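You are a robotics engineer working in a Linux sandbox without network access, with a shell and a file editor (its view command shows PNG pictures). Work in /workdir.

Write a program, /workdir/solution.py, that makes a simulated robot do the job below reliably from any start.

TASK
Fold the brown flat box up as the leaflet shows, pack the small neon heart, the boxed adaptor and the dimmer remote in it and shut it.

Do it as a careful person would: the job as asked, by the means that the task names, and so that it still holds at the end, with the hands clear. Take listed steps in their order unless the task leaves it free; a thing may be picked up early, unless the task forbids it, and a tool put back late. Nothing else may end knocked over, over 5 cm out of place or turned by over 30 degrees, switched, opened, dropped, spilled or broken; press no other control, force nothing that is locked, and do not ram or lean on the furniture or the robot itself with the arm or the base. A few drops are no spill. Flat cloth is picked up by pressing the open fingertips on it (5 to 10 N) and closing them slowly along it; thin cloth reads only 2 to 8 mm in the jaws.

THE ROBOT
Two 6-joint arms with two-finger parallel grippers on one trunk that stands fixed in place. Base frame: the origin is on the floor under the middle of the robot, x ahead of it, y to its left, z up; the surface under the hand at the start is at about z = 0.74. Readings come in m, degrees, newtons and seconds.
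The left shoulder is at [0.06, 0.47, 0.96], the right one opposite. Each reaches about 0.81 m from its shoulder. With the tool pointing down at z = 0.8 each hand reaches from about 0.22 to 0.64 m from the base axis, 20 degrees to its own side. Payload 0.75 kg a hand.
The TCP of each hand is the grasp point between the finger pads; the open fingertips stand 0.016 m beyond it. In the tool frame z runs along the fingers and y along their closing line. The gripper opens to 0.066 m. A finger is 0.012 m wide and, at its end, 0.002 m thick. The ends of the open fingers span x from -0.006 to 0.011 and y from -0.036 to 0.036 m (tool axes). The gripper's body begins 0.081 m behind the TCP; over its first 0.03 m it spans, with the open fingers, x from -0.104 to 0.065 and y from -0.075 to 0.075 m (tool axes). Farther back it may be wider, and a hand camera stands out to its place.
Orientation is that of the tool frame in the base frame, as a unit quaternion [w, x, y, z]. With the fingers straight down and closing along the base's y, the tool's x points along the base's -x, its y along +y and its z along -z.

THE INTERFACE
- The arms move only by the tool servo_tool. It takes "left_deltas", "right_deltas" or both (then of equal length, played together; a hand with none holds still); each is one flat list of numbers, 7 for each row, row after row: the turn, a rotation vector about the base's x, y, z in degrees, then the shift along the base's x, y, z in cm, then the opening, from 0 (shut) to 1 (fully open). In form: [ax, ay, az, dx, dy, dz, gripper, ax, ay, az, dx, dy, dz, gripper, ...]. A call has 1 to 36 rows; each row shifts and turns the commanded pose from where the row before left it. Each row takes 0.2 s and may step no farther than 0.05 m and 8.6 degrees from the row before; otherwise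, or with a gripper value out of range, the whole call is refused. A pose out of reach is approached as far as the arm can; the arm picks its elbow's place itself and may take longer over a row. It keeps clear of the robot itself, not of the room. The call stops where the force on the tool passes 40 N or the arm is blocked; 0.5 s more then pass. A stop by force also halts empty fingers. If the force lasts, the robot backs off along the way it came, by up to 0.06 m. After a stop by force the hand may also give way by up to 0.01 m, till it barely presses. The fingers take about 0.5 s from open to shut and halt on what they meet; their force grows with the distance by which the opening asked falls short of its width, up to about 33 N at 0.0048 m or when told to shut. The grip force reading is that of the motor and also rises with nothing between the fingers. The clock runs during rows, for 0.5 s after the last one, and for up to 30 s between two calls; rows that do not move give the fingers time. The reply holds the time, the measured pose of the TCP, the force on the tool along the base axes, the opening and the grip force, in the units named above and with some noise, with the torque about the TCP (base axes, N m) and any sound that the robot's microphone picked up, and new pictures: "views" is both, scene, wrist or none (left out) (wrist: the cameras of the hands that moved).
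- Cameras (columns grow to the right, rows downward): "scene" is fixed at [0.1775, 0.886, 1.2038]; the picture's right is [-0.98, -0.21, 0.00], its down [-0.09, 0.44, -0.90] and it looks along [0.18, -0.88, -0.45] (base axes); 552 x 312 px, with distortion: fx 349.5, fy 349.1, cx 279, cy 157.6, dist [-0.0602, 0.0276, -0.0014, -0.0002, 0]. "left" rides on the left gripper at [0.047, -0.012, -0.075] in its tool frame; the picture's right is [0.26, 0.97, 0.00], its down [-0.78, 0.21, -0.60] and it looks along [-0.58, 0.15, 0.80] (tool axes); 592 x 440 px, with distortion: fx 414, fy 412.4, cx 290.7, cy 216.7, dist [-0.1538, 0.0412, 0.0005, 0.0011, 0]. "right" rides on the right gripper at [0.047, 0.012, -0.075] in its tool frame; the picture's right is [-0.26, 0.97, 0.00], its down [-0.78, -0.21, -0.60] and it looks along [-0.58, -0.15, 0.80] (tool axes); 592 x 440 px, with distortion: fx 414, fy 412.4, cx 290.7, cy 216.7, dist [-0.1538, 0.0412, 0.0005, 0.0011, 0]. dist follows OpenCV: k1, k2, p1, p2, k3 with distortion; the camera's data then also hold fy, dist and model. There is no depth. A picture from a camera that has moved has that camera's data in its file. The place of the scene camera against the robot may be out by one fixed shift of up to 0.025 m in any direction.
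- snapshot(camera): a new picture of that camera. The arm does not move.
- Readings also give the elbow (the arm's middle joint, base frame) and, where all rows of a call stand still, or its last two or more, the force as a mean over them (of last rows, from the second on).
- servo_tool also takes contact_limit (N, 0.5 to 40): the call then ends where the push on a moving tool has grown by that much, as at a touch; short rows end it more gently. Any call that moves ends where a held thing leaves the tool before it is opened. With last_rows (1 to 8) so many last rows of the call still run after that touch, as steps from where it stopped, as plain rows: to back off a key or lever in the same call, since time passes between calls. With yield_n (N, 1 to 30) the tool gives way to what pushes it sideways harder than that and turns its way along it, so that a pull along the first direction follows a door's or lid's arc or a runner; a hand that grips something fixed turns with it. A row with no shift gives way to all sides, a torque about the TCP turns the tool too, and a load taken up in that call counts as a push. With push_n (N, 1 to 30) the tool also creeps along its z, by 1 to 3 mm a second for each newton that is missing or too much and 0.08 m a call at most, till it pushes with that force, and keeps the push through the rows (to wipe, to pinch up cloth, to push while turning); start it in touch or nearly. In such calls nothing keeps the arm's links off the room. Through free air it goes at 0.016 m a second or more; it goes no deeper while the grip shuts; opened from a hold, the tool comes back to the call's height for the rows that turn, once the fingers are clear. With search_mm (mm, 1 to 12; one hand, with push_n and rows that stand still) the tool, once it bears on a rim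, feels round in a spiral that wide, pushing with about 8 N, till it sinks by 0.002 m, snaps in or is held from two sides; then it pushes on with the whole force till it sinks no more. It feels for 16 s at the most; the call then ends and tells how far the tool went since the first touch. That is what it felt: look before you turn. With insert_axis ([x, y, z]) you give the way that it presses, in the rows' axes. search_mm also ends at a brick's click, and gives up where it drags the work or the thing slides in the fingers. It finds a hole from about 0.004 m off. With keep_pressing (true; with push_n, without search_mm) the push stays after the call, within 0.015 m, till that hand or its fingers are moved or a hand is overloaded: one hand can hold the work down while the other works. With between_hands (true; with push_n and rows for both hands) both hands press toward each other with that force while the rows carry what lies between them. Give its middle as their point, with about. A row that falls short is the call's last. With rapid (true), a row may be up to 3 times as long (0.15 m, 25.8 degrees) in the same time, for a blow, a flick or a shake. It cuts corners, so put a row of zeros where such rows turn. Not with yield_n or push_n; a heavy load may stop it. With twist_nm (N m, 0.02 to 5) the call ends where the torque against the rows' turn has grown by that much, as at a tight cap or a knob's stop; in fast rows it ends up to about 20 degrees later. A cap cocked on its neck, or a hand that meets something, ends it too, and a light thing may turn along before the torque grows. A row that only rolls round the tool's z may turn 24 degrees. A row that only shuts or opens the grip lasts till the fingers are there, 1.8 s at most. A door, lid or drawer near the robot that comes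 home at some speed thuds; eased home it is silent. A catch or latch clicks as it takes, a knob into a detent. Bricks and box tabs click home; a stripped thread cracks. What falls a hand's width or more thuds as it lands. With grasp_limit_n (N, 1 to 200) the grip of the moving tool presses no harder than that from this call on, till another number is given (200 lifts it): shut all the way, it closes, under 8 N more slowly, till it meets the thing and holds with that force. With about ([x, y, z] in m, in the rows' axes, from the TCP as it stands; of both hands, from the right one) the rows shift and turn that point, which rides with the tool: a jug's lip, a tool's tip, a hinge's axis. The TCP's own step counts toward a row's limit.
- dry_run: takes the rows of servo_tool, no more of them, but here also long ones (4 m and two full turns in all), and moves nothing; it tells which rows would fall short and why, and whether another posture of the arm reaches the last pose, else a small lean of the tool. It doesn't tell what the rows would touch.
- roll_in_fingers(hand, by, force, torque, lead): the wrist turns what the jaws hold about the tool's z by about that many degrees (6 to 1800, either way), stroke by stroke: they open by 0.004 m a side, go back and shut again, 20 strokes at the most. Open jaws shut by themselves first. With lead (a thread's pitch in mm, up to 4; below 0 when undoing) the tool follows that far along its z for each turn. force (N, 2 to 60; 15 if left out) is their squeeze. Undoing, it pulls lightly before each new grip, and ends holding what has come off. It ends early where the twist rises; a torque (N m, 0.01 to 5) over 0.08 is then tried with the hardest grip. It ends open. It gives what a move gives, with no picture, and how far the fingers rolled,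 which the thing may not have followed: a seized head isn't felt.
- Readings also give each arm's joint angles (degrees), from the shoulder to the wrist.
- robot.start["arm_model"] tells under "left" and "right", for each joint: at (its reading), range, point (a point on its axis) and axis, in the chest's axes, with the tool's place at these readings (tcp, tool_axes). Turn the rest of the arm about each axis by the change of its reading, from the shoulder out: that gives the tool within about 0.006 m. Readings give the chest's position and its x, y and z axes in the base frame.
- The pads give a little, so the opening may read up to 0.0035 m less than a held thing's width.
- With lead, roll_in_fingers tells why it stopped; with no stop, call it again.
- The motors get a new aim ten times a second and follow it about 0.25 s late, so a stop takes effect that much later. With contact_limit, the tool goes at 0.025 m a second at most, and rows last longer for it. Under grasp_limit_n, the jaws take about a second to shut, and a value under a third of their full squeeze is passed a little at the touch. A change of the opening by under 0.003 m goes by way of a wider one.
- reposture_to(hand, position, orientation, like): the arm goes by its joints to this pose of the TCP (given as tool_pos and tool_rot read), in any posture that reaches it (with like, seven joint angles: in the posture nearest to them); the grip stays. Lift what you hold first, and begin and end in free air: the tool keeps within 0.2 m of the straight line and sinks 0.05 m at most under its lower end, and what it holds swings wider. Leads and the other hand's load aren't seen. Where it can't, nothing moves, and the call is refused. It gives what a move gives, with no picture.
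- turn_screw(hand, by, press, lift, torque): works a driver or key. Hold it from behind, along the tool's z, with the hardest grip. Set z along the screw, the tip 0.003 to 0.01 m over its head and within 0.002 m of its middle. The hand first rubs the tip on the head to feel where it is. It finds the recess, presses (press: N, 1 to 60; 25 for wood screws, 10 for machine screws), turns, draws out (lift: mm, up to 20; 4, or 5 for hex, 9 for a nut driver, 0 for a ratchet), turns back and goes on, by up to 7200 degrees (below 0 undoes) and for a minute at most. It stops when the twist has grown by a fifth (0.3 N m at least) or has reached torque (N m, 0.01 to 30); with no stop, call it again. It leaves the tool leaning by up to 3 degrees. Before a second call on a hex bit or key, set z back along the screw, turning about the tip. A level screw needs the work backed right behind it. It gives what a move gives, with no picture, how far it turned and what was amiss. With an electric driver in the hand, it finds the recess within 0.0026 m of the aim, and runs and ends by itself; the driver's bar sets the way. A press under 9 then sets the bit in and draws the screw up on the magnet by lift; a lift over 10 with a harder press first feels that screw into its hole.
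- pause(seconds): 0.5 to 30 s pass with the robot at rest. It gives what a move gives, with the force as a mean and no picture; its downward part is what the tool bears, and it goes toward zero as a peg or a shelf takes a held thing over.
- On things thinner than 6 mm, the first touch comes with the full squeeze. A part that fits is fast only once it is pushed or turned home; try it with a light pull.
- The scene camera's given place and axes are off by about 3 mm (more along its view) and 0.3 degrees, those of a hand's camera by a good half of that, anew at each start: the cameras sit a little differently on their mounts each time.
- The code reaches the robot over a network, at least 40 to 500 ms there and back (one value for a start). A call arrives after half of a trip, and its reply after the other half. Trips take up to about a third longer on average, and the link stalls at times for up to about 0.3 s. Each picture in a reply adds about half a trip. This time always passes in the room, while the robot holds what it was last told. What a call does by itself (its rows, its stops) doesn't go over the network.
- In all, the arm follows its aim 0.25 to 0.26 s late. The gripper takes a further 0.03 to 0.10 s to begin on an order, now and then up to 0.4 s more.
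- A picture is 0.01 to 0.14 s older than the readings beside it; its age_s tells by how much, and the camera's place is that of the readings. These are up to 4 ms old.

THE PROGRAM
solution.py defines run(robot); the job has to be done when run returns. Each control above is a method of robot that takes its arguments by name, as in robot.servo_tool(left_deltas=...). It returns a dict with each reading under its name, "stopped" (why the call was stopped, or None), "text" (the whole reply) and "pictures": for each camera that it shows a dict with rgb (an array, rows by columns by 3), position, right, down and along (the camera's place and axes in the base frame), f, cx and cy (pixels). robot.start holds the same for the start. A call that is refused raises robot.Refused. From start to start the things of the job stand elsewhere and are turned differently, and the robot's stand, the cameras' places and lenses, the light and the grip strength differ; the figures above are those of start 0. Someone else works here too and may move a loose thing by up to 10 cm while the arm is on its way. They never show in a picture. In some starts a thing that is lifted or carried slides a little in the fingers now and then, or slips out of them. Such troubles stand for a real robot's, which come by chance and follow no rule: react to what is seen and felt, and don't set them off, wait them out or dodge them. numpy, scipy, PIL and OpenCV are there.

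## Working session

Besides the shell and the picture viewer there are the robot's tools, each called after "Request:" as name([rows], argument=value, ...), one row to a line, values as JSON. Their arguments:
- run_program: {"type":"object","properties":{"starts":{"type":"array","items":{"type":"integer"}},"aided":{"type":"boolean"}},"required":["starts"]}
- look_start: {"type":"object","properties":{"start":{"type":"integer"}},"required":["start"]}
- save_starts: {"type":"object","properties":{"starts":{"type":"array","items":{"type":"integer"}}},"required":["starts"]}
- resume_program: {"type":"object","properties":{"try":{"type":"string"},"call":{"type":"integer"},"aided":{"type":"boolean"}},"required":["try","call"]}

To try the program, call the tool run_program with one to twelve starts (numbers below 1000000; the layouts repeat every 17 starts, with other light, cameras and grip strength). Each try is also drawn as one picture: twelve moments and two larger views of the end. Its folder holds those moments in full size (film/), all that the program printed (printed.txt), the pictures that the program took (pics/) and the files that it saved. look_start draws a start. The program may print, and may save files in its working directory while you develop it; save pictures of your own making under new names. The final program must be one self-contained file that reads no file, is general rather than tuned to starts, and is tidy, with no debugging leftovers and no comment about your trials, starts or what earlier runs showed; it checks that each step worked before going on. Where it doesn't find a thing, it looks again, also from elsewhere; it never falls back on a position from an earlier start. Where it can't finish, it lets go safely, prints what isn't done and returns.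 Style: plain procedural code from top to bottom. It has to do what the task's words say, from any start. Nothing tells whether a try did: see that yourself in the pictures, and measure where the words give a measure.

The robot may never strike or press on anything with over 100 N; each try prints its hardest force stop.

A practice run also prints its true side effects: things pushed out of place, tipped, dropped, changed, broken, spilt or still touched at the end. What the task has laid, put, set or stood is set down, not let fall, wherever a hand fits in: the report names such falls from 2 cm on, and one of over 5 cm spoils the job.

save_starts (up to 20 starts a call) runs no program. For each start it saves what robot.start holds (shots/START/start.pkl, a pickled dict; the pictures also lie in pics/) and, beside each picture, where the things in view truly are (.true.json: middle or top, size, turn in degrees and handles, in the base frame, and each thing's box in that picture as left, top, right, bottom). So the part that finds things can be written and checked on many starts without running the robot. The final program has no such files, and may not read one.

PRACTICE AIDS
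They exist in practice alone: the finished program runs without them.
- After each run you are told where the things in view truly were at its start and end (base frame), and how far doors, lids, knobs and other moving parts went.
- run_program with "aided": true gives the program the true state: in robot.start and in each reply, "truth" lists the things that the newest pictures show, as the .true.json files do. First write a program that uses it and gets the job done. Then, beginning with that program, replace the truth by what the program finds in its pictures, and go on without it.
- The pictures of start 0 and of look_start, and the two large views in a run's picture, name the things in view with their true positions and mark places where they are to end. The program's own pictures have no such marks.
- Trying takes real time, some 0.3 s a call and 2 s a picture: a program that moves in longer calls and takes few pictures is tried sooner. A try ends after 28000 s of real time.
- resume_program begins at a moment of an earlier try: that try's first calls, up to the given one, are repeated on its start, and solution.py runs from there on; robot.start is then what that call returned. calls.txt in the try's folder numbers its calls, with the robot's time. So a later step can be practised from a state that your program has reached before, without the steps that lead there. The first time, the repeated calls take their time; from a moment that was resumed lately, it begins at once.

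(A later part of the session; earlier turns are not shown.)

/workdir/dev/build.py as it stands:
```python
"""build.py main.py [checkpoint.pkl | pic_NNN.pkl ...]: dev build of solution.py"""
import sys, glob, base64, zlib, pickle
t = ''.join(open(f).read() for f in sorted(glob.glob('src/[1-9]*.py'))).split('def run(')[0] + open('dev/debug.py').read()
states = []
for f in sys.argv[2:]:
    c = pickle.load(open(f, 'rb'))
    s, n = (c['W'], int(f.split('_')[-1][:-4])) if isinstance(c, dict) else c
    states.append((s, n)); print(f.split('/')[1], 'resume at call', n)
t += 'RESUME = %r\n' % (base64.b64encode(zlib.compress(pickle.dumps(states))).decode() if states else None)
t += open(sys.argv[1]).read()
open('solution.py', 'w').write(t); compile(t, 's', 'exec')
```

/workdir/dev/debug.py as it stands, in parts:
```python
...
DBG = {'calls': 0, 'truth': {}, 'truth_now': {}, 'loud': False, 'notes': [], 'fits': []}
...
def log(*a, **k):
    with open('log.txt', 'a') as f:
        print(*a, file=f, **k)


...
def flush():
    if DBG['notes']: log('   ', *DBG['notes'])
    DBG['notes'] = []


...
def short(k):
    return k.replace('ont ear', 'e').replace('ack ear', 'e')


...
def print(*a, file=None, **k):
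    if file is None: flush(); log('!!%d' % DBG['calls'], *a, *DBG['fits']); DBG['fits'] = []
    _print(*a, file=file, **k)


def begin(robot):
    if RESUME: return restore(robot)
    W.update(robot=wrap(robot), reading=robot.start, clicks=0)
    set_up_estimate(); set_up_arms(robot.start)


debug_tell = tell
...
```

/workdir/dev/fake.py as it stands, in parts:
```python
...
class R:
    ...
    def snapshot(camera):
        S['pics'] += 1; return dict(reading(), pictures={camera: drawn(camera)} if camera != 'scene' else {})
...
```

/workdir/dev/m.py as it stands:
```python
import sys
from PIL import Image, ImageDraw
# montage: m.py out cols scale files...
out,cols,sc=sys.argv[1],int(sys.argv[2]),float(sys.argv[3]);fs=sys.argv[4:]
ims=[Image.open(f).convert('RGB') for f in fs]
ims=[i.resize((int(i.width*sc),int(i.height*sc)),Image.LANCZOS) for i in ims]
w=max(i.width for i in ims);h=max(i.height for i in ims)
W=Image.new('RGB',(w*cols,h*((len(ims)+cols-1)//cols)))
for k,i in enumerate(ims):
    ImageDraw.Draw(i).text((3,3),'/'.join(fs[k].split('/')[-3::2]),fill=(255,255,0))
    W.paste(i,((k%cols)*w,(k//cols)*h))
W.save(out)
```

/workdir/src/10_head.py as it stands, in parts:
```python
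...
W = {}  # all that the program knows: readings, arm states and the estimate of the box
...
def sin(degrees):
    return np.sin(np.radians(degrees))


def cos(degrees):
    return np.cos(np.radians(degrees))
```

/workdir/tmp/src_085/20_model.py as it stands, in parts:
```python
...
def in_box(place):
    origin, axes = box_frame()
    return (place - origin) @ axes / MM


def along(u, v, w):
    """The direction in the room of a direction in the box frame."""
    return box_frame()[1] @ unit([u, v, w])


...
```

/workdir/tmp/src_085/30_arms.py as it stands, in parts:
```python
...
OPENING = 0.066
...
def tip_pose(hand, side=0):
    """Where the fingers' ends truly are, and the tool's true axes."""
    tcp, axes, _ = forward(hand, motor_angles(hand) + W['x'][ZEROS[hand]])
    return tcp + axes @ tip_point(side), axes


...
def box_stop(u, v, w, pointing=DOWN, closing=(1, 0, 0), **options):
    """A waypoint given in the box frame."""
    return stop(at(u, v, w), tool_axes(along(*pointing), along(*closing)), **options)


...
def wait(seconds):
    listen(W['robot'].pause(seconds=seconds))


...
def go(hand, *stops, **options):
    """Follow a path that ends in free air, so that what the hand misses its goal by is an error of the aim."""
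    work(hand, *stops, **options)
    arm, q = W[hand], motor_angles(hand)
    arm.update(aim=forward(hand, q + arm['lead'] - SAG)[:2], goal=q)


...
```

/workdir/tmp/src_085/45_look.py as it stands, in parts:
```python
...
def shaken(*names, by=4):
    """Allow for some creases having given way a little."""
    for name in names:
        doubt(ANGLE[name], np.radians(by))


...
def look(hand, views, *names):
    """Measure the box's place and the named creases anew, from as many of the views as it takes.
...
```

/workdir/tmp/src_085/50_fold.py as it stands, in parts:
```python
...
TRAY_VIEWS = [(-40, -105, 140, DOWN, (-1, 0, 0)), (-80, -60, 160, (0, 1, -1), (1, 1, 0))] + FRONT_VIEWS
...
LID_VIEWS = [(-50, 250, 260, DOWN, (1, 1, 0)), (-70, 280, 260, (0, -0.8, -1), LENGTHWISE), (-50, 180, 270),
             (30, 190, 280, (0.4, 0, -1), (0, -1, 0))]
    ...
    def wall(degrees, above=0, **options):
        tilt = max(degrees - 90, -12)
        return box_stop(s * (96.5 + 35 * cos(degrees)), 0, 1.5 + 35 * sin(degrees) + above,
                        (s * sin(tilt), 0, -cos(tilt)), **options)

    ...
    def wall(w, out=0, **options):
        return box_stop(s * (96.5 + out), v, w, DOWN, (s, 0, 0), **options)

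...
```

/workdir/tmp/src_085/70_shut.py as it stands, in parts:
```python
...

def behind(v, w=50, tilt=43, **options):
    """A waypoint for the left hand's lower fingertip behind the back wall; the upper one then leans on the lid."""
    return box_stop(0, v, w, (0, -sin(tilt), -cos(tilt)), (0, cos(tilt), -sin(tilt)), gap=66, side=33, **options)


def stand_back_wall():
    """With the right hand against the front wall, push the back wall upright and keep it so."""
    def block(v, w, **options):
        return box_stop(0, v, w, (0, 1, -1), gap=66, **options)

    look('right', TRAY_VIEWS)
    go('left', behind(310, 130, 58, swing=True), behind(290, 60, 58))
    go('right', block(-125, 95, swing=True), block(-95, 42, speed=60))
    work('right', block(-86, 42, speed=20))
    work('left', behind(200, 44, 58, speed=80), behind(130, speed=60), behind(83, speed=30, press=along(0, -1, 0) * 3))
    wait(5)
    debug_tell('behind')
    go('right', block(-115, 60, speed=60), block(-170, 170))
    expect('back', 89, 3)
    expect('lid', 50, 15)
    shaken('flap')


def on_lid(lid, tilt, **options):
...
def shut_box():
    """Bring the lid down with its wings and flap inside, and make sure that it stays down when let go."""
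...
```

View /workdir/tmp/m1.png

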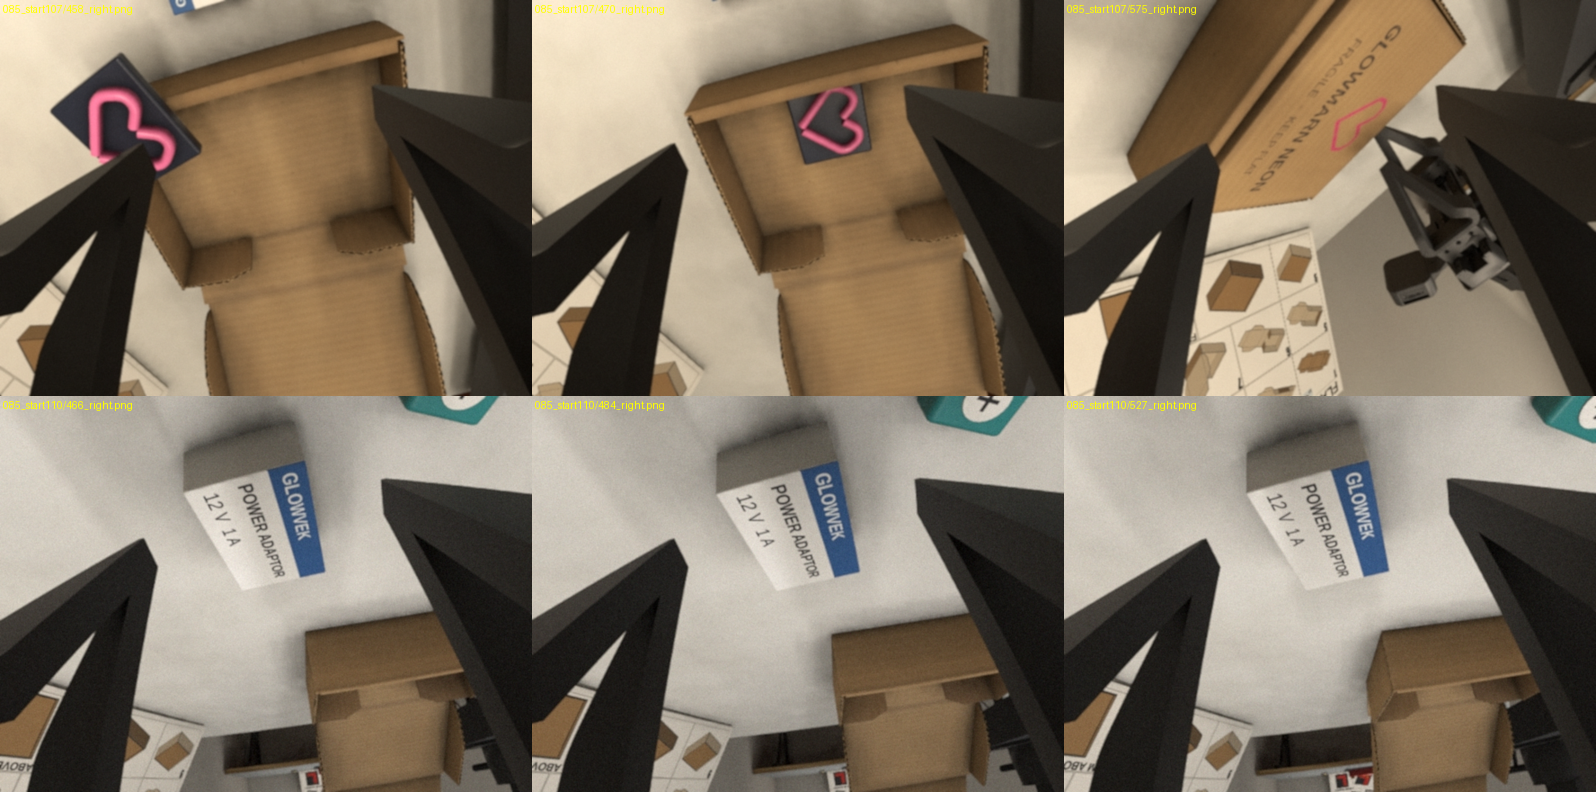

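```bash
cd /workdir; sed -n '/== 18/,$p' runs/078_start50/log.txt | cut -c1-220; awk -F'[# ]' '$2>=492 && $2<=512' runs/078_start50/moves.txt | cut -c1-130; L=""; for d in runs/085_start*; do n=$(ls $d/pics/*_left.png | tail -1); true; done; for d in runs/078_start{50,41,44} runs/082_start{65,61,57}; do c=$(grep -o '== 18 [0-9]*' $d/log.txt | awk '{print $3}'); L="$L $(ls $d/pics/*_right.png | tail -3 | head -1)"; done; for s in 100 105 106 108 110 111; do L="$L $(ls runs/085_start$s/pics/*_right.png | tail -3 | head -1)"; done; python3 dev/m.py tmp/m1.png 4 0.7 $L
```

```text
== 18 487 t978 >> shutting the box
L490 t984 (0.344 0.075 1) back=22 lid=23 l227:1.00
L493 t989 (0.345 0.080 1) r154:0.99
L501 t1018 (0.345 0.079 1) lid=50 flap=45 r151:0.89 r151:0.89 r151:0.89
L512 t1040 (0.345 0.074 1) r126:0.99
L521 t1066 (0.344 0.071 0) r129:0.99
== 99 521 t1066 DONE
#492 t989 r [ -42.7 -106.3  132.3] e[-2.7 -1.3 -7.7] F[-2. -4. -0.] w63.9 N0 
#494 t993 l [ -1.1 272.7  88.9] e[-1.1  0.2  0.9] F[1. 0. 1.] w65.5 N0 
#495 t1000 r [  0.8 -94.9  41.3] e[ 0.8  0.1 -0.7] F[-2. -1.  2.] w63.9 N0 
#496 t1001 r [  1.3 -86.   43.2] e[1.3 0.  1.2] F[-2. -2.  1.] w63.9 N0 
#497 t1006 l [27.4 79.7 76. ] e[27.4 20.8  3.5] F[-4. 25. 15.] w64.3 N0 
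#499 t1014 r [  -0.3 -169.4  175.7] e[-0.3  0.6  5.7] F[ 3.  2. -1.] w63.9 N0 
#500 t1018 r [ -61.2 -140.6  187.4] e[-1.2 -0.6 -2.6] F[-1. -3. -1.] w63.9 N0 
#502 t1022 r [  1.1 -46.7 198.3] e[ 1.1 -0.5 -4.7] F[-3. -4.  0.] w49.9 N0 
#503 t1022 r [ -0.6 -46.3 176.5] e[-0.6 -2.5 -1.7] F[0. 1. 1.] w49.9 N0 
#504 t1023 r [ -1.3 -42.9 178.6] e[-1.2  0.9  0.5] F[-2. -3.  0.] w49.9 N0 
#505 t1027 r [  2.6 -36.8 114.3] e[ 2.6 -3.6  0.2] F[-1. -3.  3.] w32.3 N2 
#506 t1030 r [  4.3 -44.9  60.9] e[ 4.3 -2.3  4.3] F[ 0. -4.  5.] w32.3 N3 
#507 t1032 r [  1.5 -55.1  70.7] e[1.5 1.7 6.2] F[-3. -4.  3.] w34.3 N9 
#508 t1034 r [  1.4 -57.4  53.2] e[1.4 0.1 3.7] F[ 4.  4. 18.] w34.7 N10 
#510 t1037 r [  2.6 -55.6 141.6] e[ 1.2  1.9 -1.5] F[ 0.  1. -2.] w31.6 N0 
#511 t1040 r [ -39.7 -128.8  119.2] e[0.3 1.2 9.2] F[ 3.  2. -2.] w66.0 N0 
```

View /workdir/tmp/m1.png

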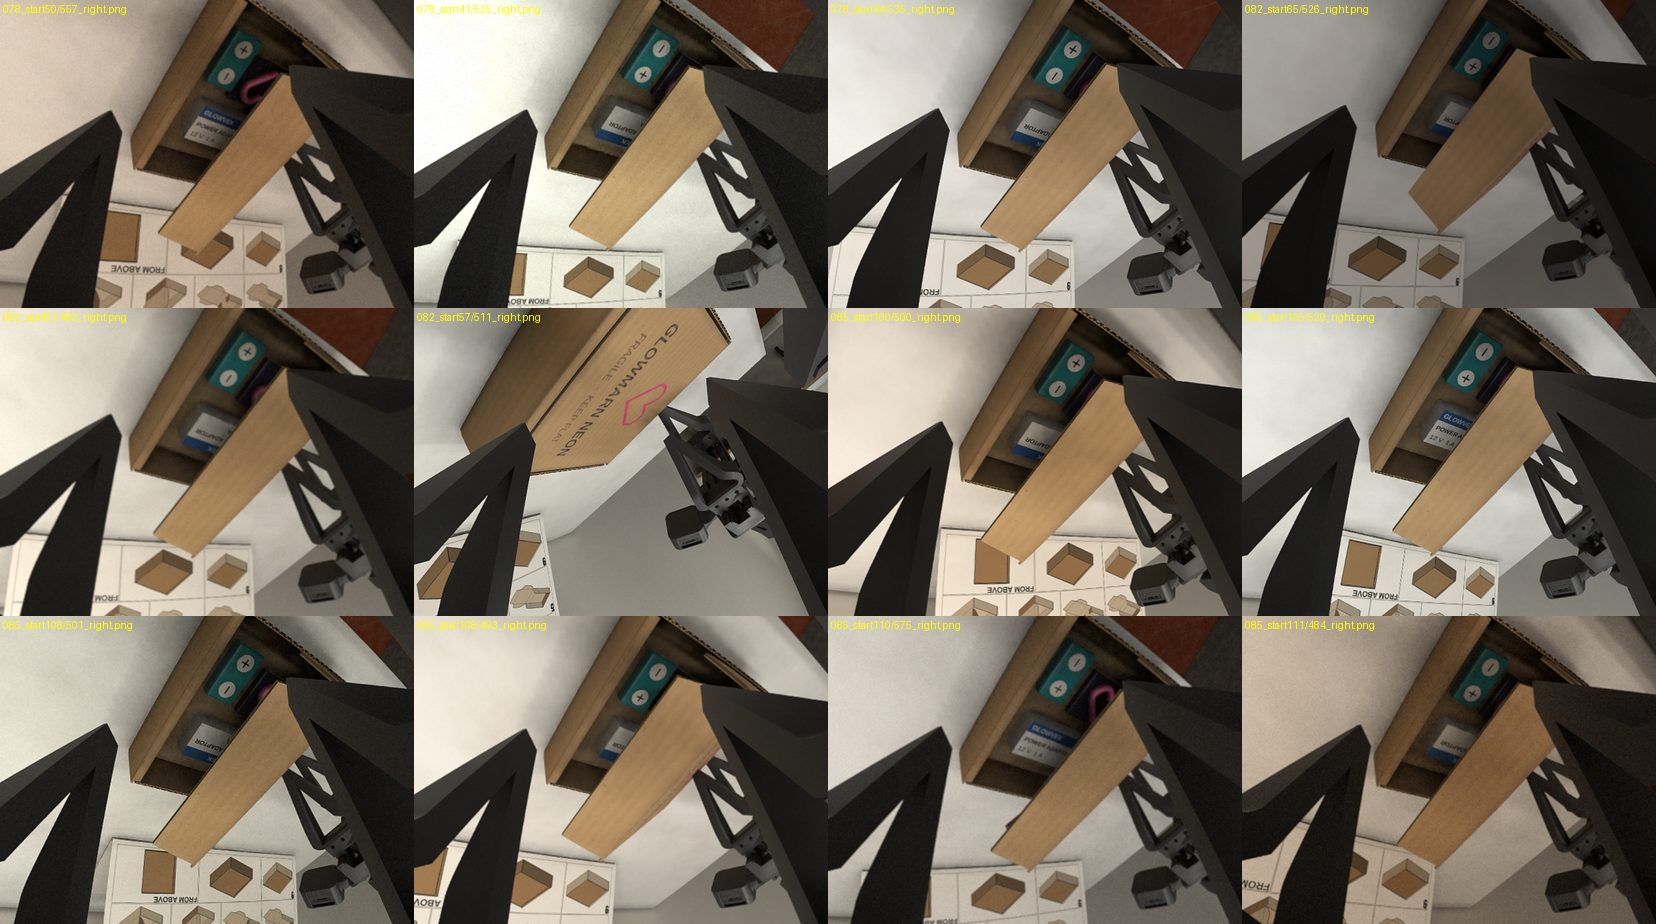

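```bash
cd /workdir; for d in runs/07[358]_* runs/082_*; do a=$(sed -n '/== 10 /,/== 11 /p' $d/log.txt | grep -o 'back=[-0-9/]* lid=[-0-9/]*' | tr '\n' ';' | sed 's/back=//g; s/ lid=/,/g'); b=$(sed -n '/== 18 /,$p' $d/log.txt | grep -o 'back=[-0-9/]* lid=[-0-9/]*' | head -1 | sed 's/back=//g; s/ lid=/,/g'); echo -n "${d#runs/} $a > $b | "; done; echo; sed -n '/^def raise_back/,$p' src/50_fold.py; sed -n '/== 10 /,/== 14 /p' runs/078_start50/log.txt | cut -c1-200
```

```text
073_start1  > 40/40,3/2 | 073_start12  > 36/39,7/4 | 073_start15  > 36/37,5/4 | 073_start16  > 39/39,2/1 | 073_start7  >  | 073_start9  > 36/38,2/-0 | 075_start17 40,5; > 38,4 | 075_start19 40,4; > 38,3 | 075_start20 40,4; > 38,2 | 075_start21 20,34; > 19,31 | 075_start23 40,7; > 38,6 | 075_start25 40,5; > 39,4 | 075_start27 38,11; > 36,10 | 075_start30 40,4; > 38,0 | 075_start31 40,5; > 37,1 | 078_start35 40,5; > 39,1 | 078_start38 39,1; > 37,1 | 078_start39  >  | 078_start41 40,5; > 38,1 | 078_start43 40,6; > 39,2 | 078_start44 40,6; > 38,5 | 078_start45 40,4; > 38,1 | 078_start46 40,5; > 38,3 | 078_start49 41,6; > 38,1 | 078_start50 24,29; > 22,23 | 082_start51 40,6; > 38,3 | 082_start53 39,1; > 38,1 | 082_start54 40,5; > 37,2 | 082_start55 41,7; > 38,3 | 082_start56 40,5; > 36,2 | 082_start57 41,8; > 38,2 | 082_start59 39,1; > 38,0 | 082_start61 39,6; > 37,4 | 082_start62 40,4; > 38,3 | 082_start64 40,4; > 38,1 | 082_start65 40,6; > 38,4 | 082_start67 40,2; >  | 
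def raise_back():
    """Tip the box by its front wall, get a finger under the lid's end and swing it up."""
    def under(v, w, slope=45, gap=66, **options):
        pointing, closing = (0, -cos(slope), -sin(slope)), (0, sin(slope), -cos(slope))
        return box_stop(0, v, w, pointing, closing, gap=gap, side=gap / 2, **options)

    def arc(degrees, radius=196, **options):
        slope, gap = max(45, degrees - 20), 66 if degrees < 60 else 40
        return under(81.7 + radius * cos(degrees), radius * sin(degrees), slope, gap, **options)

    move_box(LAST_PLACE)
    look('right', TRAY_VIEWS)
    go('left', under(385, 150, swing=True))
    if angle('back') < 12:
        go('right', front_grip(3, 130, gap=30, swing=True))
        settle('right', front_grip(3, 70), 2)
        enter('right', front_grip(2, 28, speed=60))
        pinch('right', front_grip(2, 28, gap=0, speed=15), thickest=13)
        work('right', front_grip(15, 28, speed=20))
        holds_card('right', 13)
    go('left', under(365, 55), under(322, 12, speed=60), under(300, 12, speed=60))
    if angle('back') < 12:
        work('right', front_grip(1, 28, speed=25))
        go('right', front_grip(1, 28, gap=30), front_grip(1, 110))
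    hold_down(-10, 10)
    expect('back', 35, 18)
    expect('lid', 10, 12)
    work('left', *[arc(a, 215 - 0.4 * min(a, 50), speed=90) for a in range(12, 103, 10)])
    wait(6)
    debug_tell('back held')
    go('left', *[arc(a, speed=120) for a in (85, 70, 55, 48)], arc(48, 290))
    look('left', LID_VIEWS, 'back', 'lid')
    if angle('back') + angle('lid') < 32:
        raise Trouble('the back wall does not stay up')
    if angle('back') < 30:
        lift_off('right')
        for s in (1, -1):
            fold_ear(s, 1)


def either_way(hand, path):
    """The way round (1 or -1) in which a hand can follow a path with its jaws."""
    for flip in (-1, 1):
        try:
            plan(hand, path(flip))
            return flip
        except Trouble:
            pass
    raise Trouble(f'the {hand} hand cannot reach round the lid')


def bend_wing(s):
    """Take a wing from the lid's end and turn it in till it lies almost back on the lid."""
    name = sided('wing', s)
    begin, slant = angle(name), 22 if s > 0 else 12

    def wing(degrees, flip, away=0, **options):
        frames = folded({name: degrees})
        axes = frames[name][0]
        pointing = -cos(slant) * axes[:, 1] - s * sin(slant) * axes[:, 0]
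        return stop(on(frames, name, s * 129, 250 + away, 1.5), tool_axes(pointing, flip * axes[:, 2]), **options)

    flip = either_way('left', lambda way: [wing(begin, way, 50, swing=True),
                                           *[wing(a, way) for a in np.linspace(begin, 161, 10)]])
    go('left', wing(begin, flip, 50, gap=50, swing=True))
    settle('left', wing(begin, flip, 35), 2)
    enter('left', wing(begin, flip, speed=60))
    pinch('left', wing(begin, flip, gap=0, speed=15))
    expect(name, 80, 25)
    work('left', *[wing(a, flip, speed=80) for a in np.linspace(begin, 159, 15)[1:]])
    wait(9)
    debug_tell('held %.1f' % width('left'))
    go('left', *[wing(a, flip, speed=80) for a in np.linspace(159, 90, 6)[1:]], wing(90, flip, gap=20),
       wing(90, flip, 50), wing(90, flip, 80, gap=66))


def hold_floor():
    """Have the right hand keep the box still while the lid is worked on."""
    if not W['right']['press'].any():
        move_box(LAST_PLACE)
        look('right', TRAY_VIEWS)
        hold_down(-10, 10)


def fold_wing(s):
    """Bend a wing of the lid till it rests upright; any less and it would land on the side's top edge."""
    name = sided('wing', s)
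    hold_floor()
    for enough in (85, 85, 83, 83):
        shaken('back', 'lid', 'flap')
        look('left', LID_VIEWS, 'back', 'lid', name)
        if angle(name) > enough:
            return
        bend_wing(s)
    raise Trouble('a wing does not stay up')


def fold_flap():
    """Bend the flap only so far that it will press against the front wall from inside and keep the lid shut."""
    def edge(back, degrees, depth=20, **options):
        frames = folded({'back': back, 'flap': degrees})
        axes = frames['flap'][0]
        return stop(on(frames, 'flap', 0, 333 - depth, 1.5), tool_axes(-axes[:, 1], -axes[:, 2]), **options)

    hold_floor()
    for _ in range(3):
        shaken('back', 'lid')
        look('left', LID_VIEWS, 'back', 'lid', 'flap')
        back, begin = angle('back'), angle('flap')
        if begin > 40:
            lift_off('right')
            return
        go('left', edge(back, begin, -80, gap=60, swing=True), edge(back, begin, -20))
        enter('left', edge(back, begin, speed=60))
        pinch('left', edge(back, begin, gap=0, speed=15))
        expect('flap', 45, 20)
        work('left', *[edge(back + (30 - back) * t, begin + (90 - begin) * t, speed=80)
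                       for t in np.linspace(0, 1, 12)[1:]])
        wait(4)
        go('left', *[edge(30 + 15 * t, 90 - 38 * t, speed=80) for t in np.linspace(0, 1, 6)[1:]],
           edge(45, 52, gap=30), edge(45, 52, -60))
    raise Trouble('the flap does not stay bent')
== 10 302 t573 >> raising the back wall
L307 t582 (0.348 0.064 -2) l105:1.00
    jaws 1.8
L314 t600 (0.351 0.085 -1) l107:1.00
L317 t607 (0.351 0.088 -1) r238:1.00
    jaws 8.5 jaws 8.5
L337 t651 (0.352 0.082 -2) back=24 lid=29 l237:0.97
L343 t661 (0.350 0.081 -2) l130:1.00
    jaws 1.9 jaws 1.8
L362 t704 (0.346 0.078 -1) l141:0.96
    jaws 1.9 jaws 1.9
== 11 376 t736 >> folding the far wing
L381 t746 (0.344 0.075 -2) l109:0.99
    jaws 1.9
L388 t763 (0.348 0.086 -0) l110:0.99
L391 t770 (0.349 0.088 -0) r160:0.99
L398 t783 (0.350 0.085 -1) back=21 lid=26 wing+=-0 l205:0.99
    jaws 1.8
L407 t819 (0.347 0.084 -0) back=25 lid=23 wing+=89 l205:0.99
== 12 407 t819 >> folding the near wing
L409 t820 (0.349 0.084 -0) back=25 lid=23 wing-=0 l201:1.00
    jaws 1.8
L418 t853 (0.348 0.084 -0) back=24 lid=20 wing-=89 l197:1.00
== 13 418 t853 >> folding the flap
L420 t854 (0.348 0.083 -0) back=24 lid=20 flap=-8 l209:1.00
    jaws 1.8
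L428 t876 (0.349 0.082 -0) back=22 lid=24 flap=47 l227:1.00
== 14 429 t878 >> packing the neon heart
```

```bash
cd /workdir; L=""; for d in runs/078_start50 runs/085_start{103,110,102,104,107}; do L="$L $(ls $d/pics/*_left.png | tail -1)"; done; L=$(echo $L | sed 's#runs/085_start107/pics/[0-9]*_left.png#'"$(ls runs/085_start107/pics/*_left.png | tail -2 | head -1)"'#'); python3 dev/m.py tmp/m1.png 3 0.7 $L
```

```text
(no output)
```

View /workdir/tmp/m1.png

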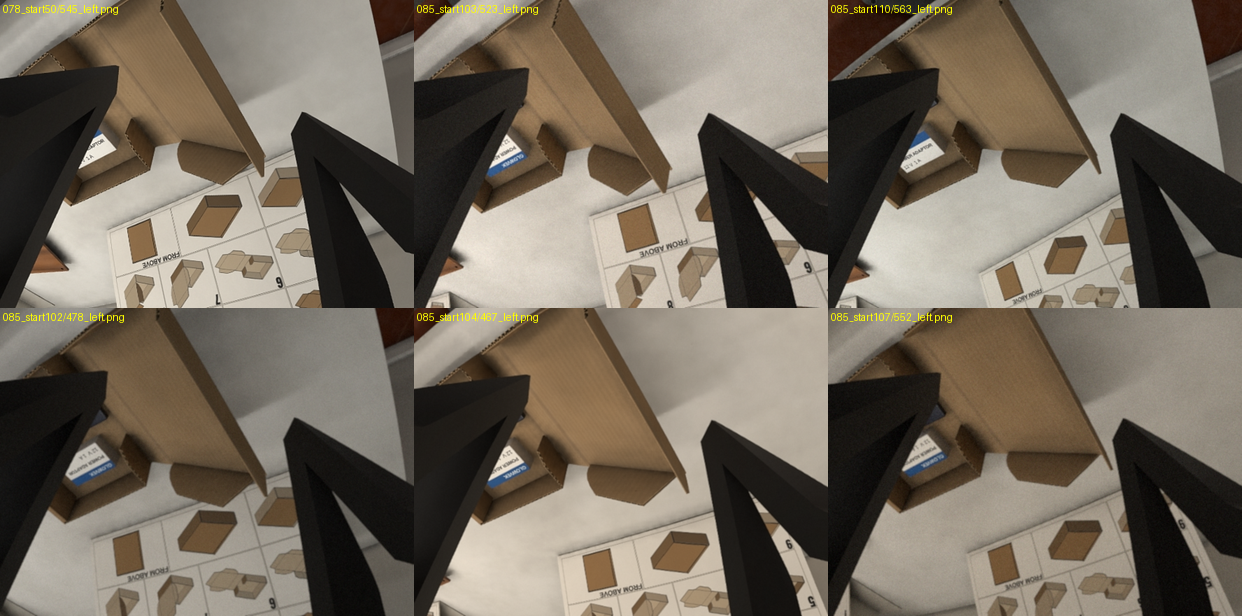

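```bash
cd /workdir; cat dev/ed.py; python3 - <<'E'
p='/workdir/src/70_shut.py'; t=open(p).read()
old1='''def behind(v, w=50, tilt=43, **options):
    """A waypoint for the left hand's lower fingertip behind the back wall; the upper one then leans on the lid."""
    return box_stop(0, v, w, (0, -sin(tilt), -cos(tilt)), (0, cos(tilt), -sin(tilt)), gap=66, side=33, **options)
'''
new1='''def behind(v, w, tilt=43, gap=66, **options):
    """A waypoint for the left hand's lower fingertip behind the back wall."""
    pointing, closing = (0, -sin(tilt), -cos(tilt)), (0, cos(tilt), -sin(tilt))
    return box_stop(0, v, w, pointing, closing, gap=gap, side=gap / 2, **options)
'''
assert old1 in t; t=t.replace(old1,new1)
old2=t[t.index('def stand_back_wall'):t.index("    debug_tell('behind')")]
new2='''def stand_back_wall():
    """With the right hand against the front wall, push the back wall upright and keep it so. Only then does the
    upper finger open onto the lid; if the lid came first, its wings would land on the back ears."""
    def block(v, w, **options):
        return box_stop(0, v, w, (0, 1, -1), gap=66, **options)

    push = along(0, -1, 0) * 3
    look('right', TRAY_VIEWS)
    go('left', behind(310, 130, 52, 2, swing=True), behind(290, 60, 52, 2))
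    go('right', block(-125, 95, swing=True), block(-95, 42, speed=60))
    work('right', block(-86, 42, speed=20))
    work('left', behind(200, 32, 52, 2, speed=80), behind(122, 26, 52, 2, speed=60), behind(100, 40, 52, 2, speed=40),
         behind(83, 47, 52, 2, speed=30, press=push))
    wait(2)
    debug_tell('upright')
    work('left', behind(83, 50, speed=20, press=push))
    wait(4)
'''
t=t.replace(old2,new2); open(p,'w').write(t)
E
cat > dev/x9.py <<'E'
import traceback
def both(tag):
    t = {}
    for cam in ('scene', 'right', 'left'):
        W['robot'].snapshot(camera=cam); t.update(DBG['truth_now'])
    flush()
    log('B%d' % DBG['calls'], tag, ' '.join('%s=%.0f' % (short(k), v['now']) for k, v in sorted(t.items()) if k.startswith(('back', 'lid', 'wing', 'side'))),
        ' '.join('%s%s' % (k[-5:], in_box(np.array(v['centre']))[:2].round()) for k, v in t.items() if 'heart' in k or 'remote' in k or 'adaptor' in k))
_work = work
def work(hand, *stops, **options):
    if hand == 'left' and DBG.get('fine') and stops[0]['speed'] < 100:
        for s in stops:
            _work(hand, s, **options); both('%s' % in_box(s['place']).round())
    else:
        _work(hand, *stops, **options)
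def run(robot):
    begin(robot); DBG['fine'] = True
    try:
        shut_box(); both('end')
    except Trouble as t: print('gave up', t)
    except Exception: print(traceback.format_exc()[-700:])
E
python3 dev/build.py dev/x9.py runs/078_start41/ck_18.pkl runs/078_start50/ck_18.pkl runs/075_start21/ck_18.pkl
```

```text
def sub(f,a,b,n=1):
    t=open(f).read(); assert t.count(a)>=1,(f,a)
    if n==1: assert t.count(a)==1,(f,a,t.count(a))
    open(f,'w').write(t.replace(a,b))
def between(f,a,b,new):
    t=open(f).read(); i=t.index(a); j=t.index(b,i) if b else len(t); open(f,'w').write(t[:i]+new+t[j:])
A='src/30_arms.py';E='src/40_see.py';L='src/45_look.py';F='src/50_fold.py';P='src/60_pack.py';S='src/70_shut.py';R='src/90_run.py'
078_start41 resume at call 458
078_start50 resume at call 487
075_start21 resume at call 460
```

Request:
resume_program(try="078_start41", call=458, aided=true)

```text
start 41: the program ran to its end; ended at 1059 s after 101 calls; force stops 0; side effects: order box lid is still touched; picture: runs/087_start41/film.png
truly, at the start (base frame, m): brown flat box middle [0.524, 0.222, 0.741], turned 4.0 degrees; small neon heart middle [0.595, -0.13, 0.749], turned -83.0 degrees; brown flat box inside top [0.524, 0.223, 0.743], turned 4.0 degrees; boxed adaptor middle [0.461, -0.067, 0.752], turned -85.0 degrees; dimmer remote middle [0.311, -0.088, 0.748], turned 136.0 degrees; brown flat box left side middle [0.401, 0.214, 0.741], turned to 0.0 degrees (shut 90.0, open 0.0); brown flat box left front ear middle [0.408, 0.106, 0.741], turned to -0.0 degrees (shut 90.0, open 0.0); brown flat box left back ear middle [0.394, 0.321, 0.741], turned to 0.0 degrees (shut 90.0, open 0.0); brown flat box front wall middle [0.531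, 0.114, 0.741], turned to -0.0 degrees (shut 90.0, open 0.0); brown flat box wall top middle [0.533, 0.084, 0.741], turned to -0.0 degrees (shut 90.0, open 0.0); brown flat box inner wall middle [0.535, 0.054, 0.741], turned to -0.0 degrees (shut 90.0, open 0.0); brown flat box back wall middle [0.517, 0.33, 0.741], turned to -0.0 degrees (shut 90.0, open 0.0); blue light bar middle [0.3, -0.305, 0.749], turned -90.0 degrees; green light bar middle [0.345, -0.305, 0.749], turned -90.0 degrees; brown flat box left lid wing middle [0.398, 0.428, 0.741], turned to 0.0 degrees (shut 90.0, open 0.0); pink light bar middle [0.39, -0.305, 0.749], turned -90.0 degrees
truly, at the end (base frame, m): brown flat box middle [0.359, -0.035, 0.741], turned 0.0 degrees; small neon heart middle [0.327, -0.036, 0.752], turned -90.0 degrees; brown flat box inside top [0.359, -0.033, 0.743], turned 0.0 degrees; boxed adaptor middle [0.398, -0.038, 0.755], turned -90.0 degrees; brown flat box lid middle [0.359, 0.1, 0.86], turned to 2.7 degrees (shut 90.0, open 0.0); brown flat box wall top middle [0.36, -0.114, 0.794], turned to 91.5 degrees (shut 90.0, open 0.0); brown flat box back wall middle [0.359, 0.058, 0.766], turned to 64.3 degrees (shut 90.0, open 0.0); brown flat box right lid wing middle [0.451, 0.082, 0.871], turned to 89.3 degrees (shut 90.0, open 0.0); brown flat box left lid wing middle [0.266, 0.082, 0.871], turned to 87.9 degrees (shut 90.0, open 0.0); brown flat box lid flap middle [0.359, 0.119, 0.95], turned to 49.6 degrees (shut 90.0, open 0.0); brown flat box front wall middle [0.36, -0.117, 0.768], turned to 89.5 degrees (shut 90.0, open 0.0); brown flat box inner wall middle [0.36, -0.11, 0.768], turned to 87.7 degrees (shut 90.0, open 0.0); brown flat box right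 back ear middle [0.427, 0.044, 0.768], turned to 88.8 degrees (shut 90.0, open 0.0); brown flat box left back ear middle [0.292, 0.044, 0.768], turned to 88.1 degrees (shut 90.0, open 0.0); brown flat box left side middle [0.263, -0.035, 0.768], turned to 89.4 degrees (shut 90.0, open 0.0); green light bar middle [0.345, -0.305, 0.749], turned -90.0 degrees
truly, parts that move: brown flat box left side turns from 90 (shut) to 0 (open) degrees: 0 at the start, 0 to 89.4 on the way, 89.4 at the end; brown flat box left front ear turns from 90 (shut) to 0 (open) degrees: -0 at the start, -0 to 90.5 on the way, 89.6 at the end; brown flat box left back ear turns from 90 (shut) to 0 (open) degrees: 0 at the start, 0 to 108.6 on the way, 88.1 at the end; brown flat box front wall turns from 90 (shut) to 0 (open) degrees: -0 at the start, -0 to 90.5 on the way, 89.5 at the end; brown flat box wall top turns from 90 (shut) to 0 (open) degrees: -0 at the start, -0 to 91.8 on the way, 91.5 at the end; brown flat box inner wall turns from 90 (shut) to 0 (open) degrees: -0 at the start, -0 to 88.4 on the way, 87.7 at the end; brown flat box back wall turns from 90 (shut) to 0 (open) degrees: -0 at the start, -0 to 91.1 on the way, 64.3 at the end; brown flat box left lid wing turns from 90 (shut) to 0 (open) degrees: 0 at the start, 0 to 88.1 on the way, 87.9 at the end
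gave up the flap does not go in
```

```bash
cd /workdir; d=$(ls -d runs/087*); cat $d/log.txt | cut -c1-200; head -14 $d/moves.txt | cut -c1-110
```

```text
L461 t894 (0.350 0.072 -0) e(-4 0 -0) back=38/39 lid=1/-0 l238:1.00
L464 t899 (0.349 0.073 -0) e(-5 1 -0) r108:0.94
B471 [ -0. 200.  32.] back=44 be+=89 be-=86 lid=1 side+=89 side-=89 wing+=90 wing-=88 heart[-28.  39.] aptor[44. -1.] emote[-36. -30.]
B475 [ -0. 122.  26.] back=64 be+=89 be-=88 lid=2 side+=89 side-=89 wing+=90 wing-=88 heart[-23.  39.] aptor[48. -0.] emote[-32. -29.]
B479 [ -0. 100.  40.] back=73 be+=89 be-=88 lid=3 side+=89 side-=89 wing+=90 wing-=88 heart[-23.  39.] aptor[48. -0.] emote[-32. -28.]
B483 [-0. 83. 47.] back=90 be+=90 be-=90 lid=1 side+=89 side-=89 wing+=90 wing-=88 heart[-23.  37.] aptor[48. -1.] emote[-32. -29.]
T485 upright (0.359, 0.072, 0.742, 0.0, 1) back=90 be+=90 be-=90 flap=50 front=90 inner=88 side+=89 side-=89 top=91 wing+=90 wing-=88
B489 [-0. 83. 50.] back=91 be+=98 be-=98 lid=0 side+=89 side-=89 wing-=88 heart[ -5. -16.] aptor[ 66. -19.] emote[-16. -68.]
T491 behind (0.377, 0.059, 0.77, -2.0, 20) back=91 be+=109 be-=109 flap=50 front=90 inner=88 side+=89 side-=89 top=91 wing-=88
L498 t945 (0.360 -0.022 3) e(-2 2 1) lid=-1/3 flap=53/50 r140:0.37 r210:0.24 r145:0.40 r161:0.35 r167:0.35 r128:0.86 r138:0.87 r138:0.87 r139:0.93
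T502 bent (0.362, -0.024, 0.741, 2.0, 0) back=67 be+=89 be-=88 flap=50 front=90 inner=88 lid=3 side+=89 side-=89 top=91 wing+=89 wing-=88
T504 in (0.362, -0.024, 0.741, 2.0, 0) back=67 be+=89 be-=88 flap=50 front=90 inner=88 lid=3 side+=89 side-=89 top=91 wing+=89 wing-=88
T506 let (0.362, -0.025, 0.741, 2.0, 0) back=67 be+=89 be-=88 flap=50 front=90 inner=88 lid=3 side+=89 side-=89 top=91 wing+=89 wing-=88
L511 t972 (0.361 -0.027 2) e(-0 0 -0) r151:0.95
L513 t975 (0.355 -0.025 1) e(-6 2 -1) lid=1/3 flap=50/50 r193:0.99
T518 bent (0.361, -0.027, 0.741, 2.0, 0) back=67 be+=89 be-=88 flap=50 front=90 fre-=90 inner=88 lid=3 top=91 wing+=89 wing-=88
T520 in (0.361, -0.027, 0.741, 2.0, 0) back=67 flap=50 front=90 fre-=90 inner=88 lid=3 side+=89 side-=89 top=91 wing+=89 wing-=88
T522 let (0.361, -0.027, 0.741, 1.0, 0) back=67 be+=89 be-=88 flap=50 front=90 fre-=90 inner=88 lid=3 top=91 wing+=89 wing-=88
L527 t1001 (0.359 -0.029 1) e(-2 -1 0) r159:0.97
L529 t1004 (0.355 -0.027 1) e(-6 1 0) lid=1/3 flap=50/50 r190:0.98
T534 bent (0.361, -0.028, 0.741, 1.0, 0) back=66 be+=89 be-=88 flap=50 front=90 inner=88 lid=3 side-=89 top=91 wing+=89 wing-=88
T536 in (0.361, -0.028, 0.741, 1.0, 0) back=66 be+=89 flap=50 front=90 inner=88 lid=3 side+=89 side-=89 top=91 wing+=89 wing-=88
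T538 let (0.361, -0.03, 0.741, 1.0, 0) back=66 be+=89 be-=88 flap=50 front=90 inner=88 lid=3 side+=89 top=91 wing+=89 wing-=88
L543 t1030 (0.358 -0.033 0) e(-2 -1 -1) r157:0.96
L545 t1033 (0.354 -0.031 0) e(-6 1 -1) lid=0/3 flap=50/50 r194:0.97
T550 bent (0.36, -0.032, 0.741, 1.0, 0) back=65 be+=89 be-=88 flap=50 front=90 fre-=90 inner=88 lid=3 top=91 wing+=89 wing-=88
T552 in (0.36, -0.032, 0.741, 1.0, 0) back=65 flap=50 front=90 fre-=90 inner=88 lid=3 side+=89 side-=89 top=91 wing+=89 wing-=88
T554 let (0.36, -0.033, 0.741, 1.0, 0) back=65 flap=50 front=90 fre-=90 inner=88 lid=3 side+=89 side-=89 top=91 wing+=89 wing-=88
L559 t1059 (0.357 -0.036 -0) e(-2 -1 -0) r158:0.97
!!559 gave up the flap does not go in
#459 t892 r [ -14.5 -321.9  247.9] e[3.5 2.2 7.3] F[3. 3. 0.] w64.1 N0 
#460 t894 l [-52.1 250.7 259.7] e[-2.1  0.7 -0.3] F[-1.  1. -2.] w66.0 N0 
#462 t896 l [-20.  346.7 235.8] e[ 1.5 -1.1 -4.8] F[ 1. -1.  1.] w66.0 N0 
#463 t899 r [ -43.1 -107.5  132.9] e[-3.1 -2.5 -7.1] F[-3. -4. -0.] w64.1 N0 
#465 t902 l [ -0.7 290.4  61.8] e[-0.7  1.   1.1] F[1. 0. 1.] w1.7 N0 
#466 t910 r [ -1.9 -97.3  42. ] e[-1.9 -2.3 -0. ] F[-1. -2.  2.] w64.1 N0 
#467 t911 r [  0.9 -86.2  41.4] e[ 0.9 -0.2 -0.6] F[-2. -3.  3.] w63.8 N0 
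#468 t913 l [  2.3 202.3  33. ] e[2.3 3.  0.3] F[-4.  6.  6.] w1.7 N0 
#472 t915 l [ -0.2 121.7  24.2] e[-0.2  0.3 -2.6] F[-3.  2.  2.] w1.7 N0 
#476 t917 l [ 0.6 99.3 40. ] e[ 0.6 -0.  -0.8] F[ 0.  1. -3.] w1.7 N0 
#480 t919 l [ 0.3 82.2 46. ] e[ 0.3 -0.2 -1.8] F[-1.  5. -4.] w1.0 N0 
#486 t925 l [19.6 74.8 74.9] e[19.6 15.9  2.4] F[-2. 18.  6.] w64.6 N0 
#492 t932 r [  -1.8 -168.2  173.2] e[-1.8  1.8  3.2] F[ 2.  3. -1.] w64.1 N0 
#493 t937 r [ -58.  -140.7  186.8] e[ 2.  -0.7 -3.2] F[-2. -3. -0.] w64.1 N0 
```

```bash
cd /workdir; cp src/70_shut.py tmp/70_closed.py; cp tmp/src_085/70_shut.py src/70_shut.py; diff -r src tmp/src_085 && echo same
python3 - <<'E'
t=open('/workdir/dev/x9.py').read()
t=t.replace("""    log('B%d' % DBG['calls'], tag,""","""    b = t.get('brown flat box', {})
    log('B%d' % DBG['calls'], tag, 'tilt', b.get('tilt'), b.get('centre'),""")
t=t.replace("""        for s in stops:
            _work(hand, s, **options); both('%s' % in_box(s['place']).round())
""","""        last = tip_pose(hand, 33)[0]
        for s in stops:
            n = 1 if in_box(s['place'])[1] > 190 else 4
            for k in range(1, n + 1):
                q = dict(s, place=last + (s['place'] - last) * k / n)
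                if n > 1 and in_box(s['place'])[1] > 100: q['axes'] = behind(0, 0, 58 - 15 * k / n)['axes']
                _work(hand, q, **options); both('%s' % in_box(q['place']).round())
            last = s['place']
""").replace("shut_box(); both('end')","shaken('back', 'lid', 'flap'); look('left', LID_VIEWS, 'back', 'lid'); stand_back_wall(); both('end')")
open('/workdir/dev/x9.py','w').write(t)
E
python3 dev/build.py dev/x9.py runs/078_start41/ck_18.pkl runs/078_start50/ck_18.pkl runs/075_start21/ck_18.pkl
```

```text
same
078_start41 resume at call 458
078_start50 resume at call 487
075_start21 resume at call 460
```

Request:
resume_program(try="078_start50", call=487, aided=true)

```text
start 50: the program ran to its end; ended at 1024 s after 51 calls; force stops 0; side effects: order box lid is still touched; picture: runs/088_start50/film.png
truly, at the start (base frame, m): brown flat box middle [0.352, 0.135, 0.741], turned -5.0 degrees; small neon heart middle [0.608, -0.165, 0.749], turned 161.0 degrees; brown flat box inside top [0.352, 0.137, 0.743], turned -5.0 degrees; boxed adaptor middle [0.422, -0.12, 0.752], turned 12.0 degrees; dimmer remote middle [0.319, -0.109, 0.748], turned -68.0 degrees; brown flat box left side middle [0.23, 0.146, 0.741], turned to 0.0 degrees (shut 90.0, open 0.0); brown flat box front wall middle [0.343, 0.027, 0.741], turned to -0.0 degrees (shut 90.0, open 0.0); brown flat box back wall middle [0.362, 0.243, 0.741], turned to -0.0 degrees (shut 90.0, open 0.0); brown flat box wall top middle [0.34, -0.003, 0.741], turned to -0.0 degrees (shut 90.0, open 0.0); brown flat box left front ear middle [0.22, 0.039, 0.741], turned to -0.0 degrees (shut 90.0, open 0.0); brown flat box left back ear middle [0.239,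 0.253, 0.741], turned to 0.0 degrees (shut 90.0, open 0.0); brown flat box inner wall middle [0.337, -0.032, 0.741], turned to -0.0 degrees (shut 90.0, open 0.0); brown flat box right side middle [0.475, 0.124, 0.741], turned to 0.0 degrees (shut 90.0, open 0.0); brown flat box right front ear middle [0.465, 0.017, 0.741], turned to -0.0 degrees (shut 90.0, open 0.0); brown flat box right back ear middle [0.484, 0.231, 0.741], turned to 0.0 degrees (shut 90.0, open 0.0); brown flat box lid middle [0.371, 0.345, 0.741], turned to 0.0 degrees (shut 90.0, open 0.0)
truly, at the end (base frame, m): brown flat box middle [0.348, 0.076, 0.741], turned 1.0 degrees; small neon heart middle [0.318, 0.108, 0.752], turned -88.0 degrees; brown flat box inside top [0.348, 0.077, 0.743], turned 1.0 degrees; boxed adaptor middle [0.385, 0.079, 0.755], turned 91.0 degrees; dimmer remote middle [0.31, 0.045, 0.751], turned -180.0 degrees; brown flat box back wall middle [0.347, 0.157, 0.768], turned to 90.2 degrees (shut 90.0, open 0.0); brown flat box lid middle [0.348, 0.101, 0.847], turned to 46.6 degrees (shut 90.0, open 0.0); brown flat box right lid wing middle [0.44, 0.087, 0.834], turned to 89.3 degrees (shut 90.0, open 0.0); brown flat box left lid wing middle [0.256, 0.083, 0.834], turned to 88.5 degrees (shut 90.0, open 0.0); brown flat box lid flap middle [0.349, 0.023, 0.897], turned to 48.1 degrees (shut 90.0, open 0.0); brown flat box right side middle [0.445, 0.078, 0.768], turned to 89.3 degrees (shut 90.0, open 0.0); brown flat box left side middle [0.252, 0.074, 0.768], turned to 89.3 degrees (shut 90.0, open 0.0); brown flat box wall top middle [0.35, -0.003, 0.794], turned to 90.6 degrees (shut 90.0, open 0.0); brown flat box inner wall middle [0.35, 0.001, 0.768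], turned to 88.6 degrees (shut 90.0, open 0.0); brown flat box front wall middle [0.35, -0.006, 0.768], turned to 89.5 degrees (shut 90.0, open 0.0); leaflet middle [0.65, 0.17, 0.873], turned -87.0 degrees
truly, parts that move: brown flat box left side turns from 90 (shut) to 0 (open) degrees: 0 at the start, 0 to 142.5 on the way, 89.3 at the end; brown flat box front wall turns from 90 (shut) to 0 (open) degrees: -0 at the start, -2.8 to 90.6 on the way, 89.5 at the end; brown flat box back wall turns from 90 (shut) to 0 (open) degrees: -0 at the start, -1.7 to 90.2 on the way, 90.2 at the end; brown flat box wall top turns from 90 (shut) to 0 (open) degrees: -0 at the start, -0.2 to 98.7 on the way, 90.6 at the end; brown flat box left front ear turns from 90 (shut) to 0 (open) degrees: -0 at the start, -13.3 to 148.9 on the way, 89.6 at the end; brown flat box left back ear turns from 90 (shut) to 0 (open) degrees: 0 at the start, -13.5 to 149.2 on the way, 88.9 at the end; brown flat box inner wall turns from 90 (shut) to 0 (open) degrees: -0 at the start, -0 to 109.6 on the way, 88.6 at the end; brown flat box right side turns from 90 (shut) to 0 (open) degrees: 0 at the start, 0 to 141.2 on the way, 89.3 at the end
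```

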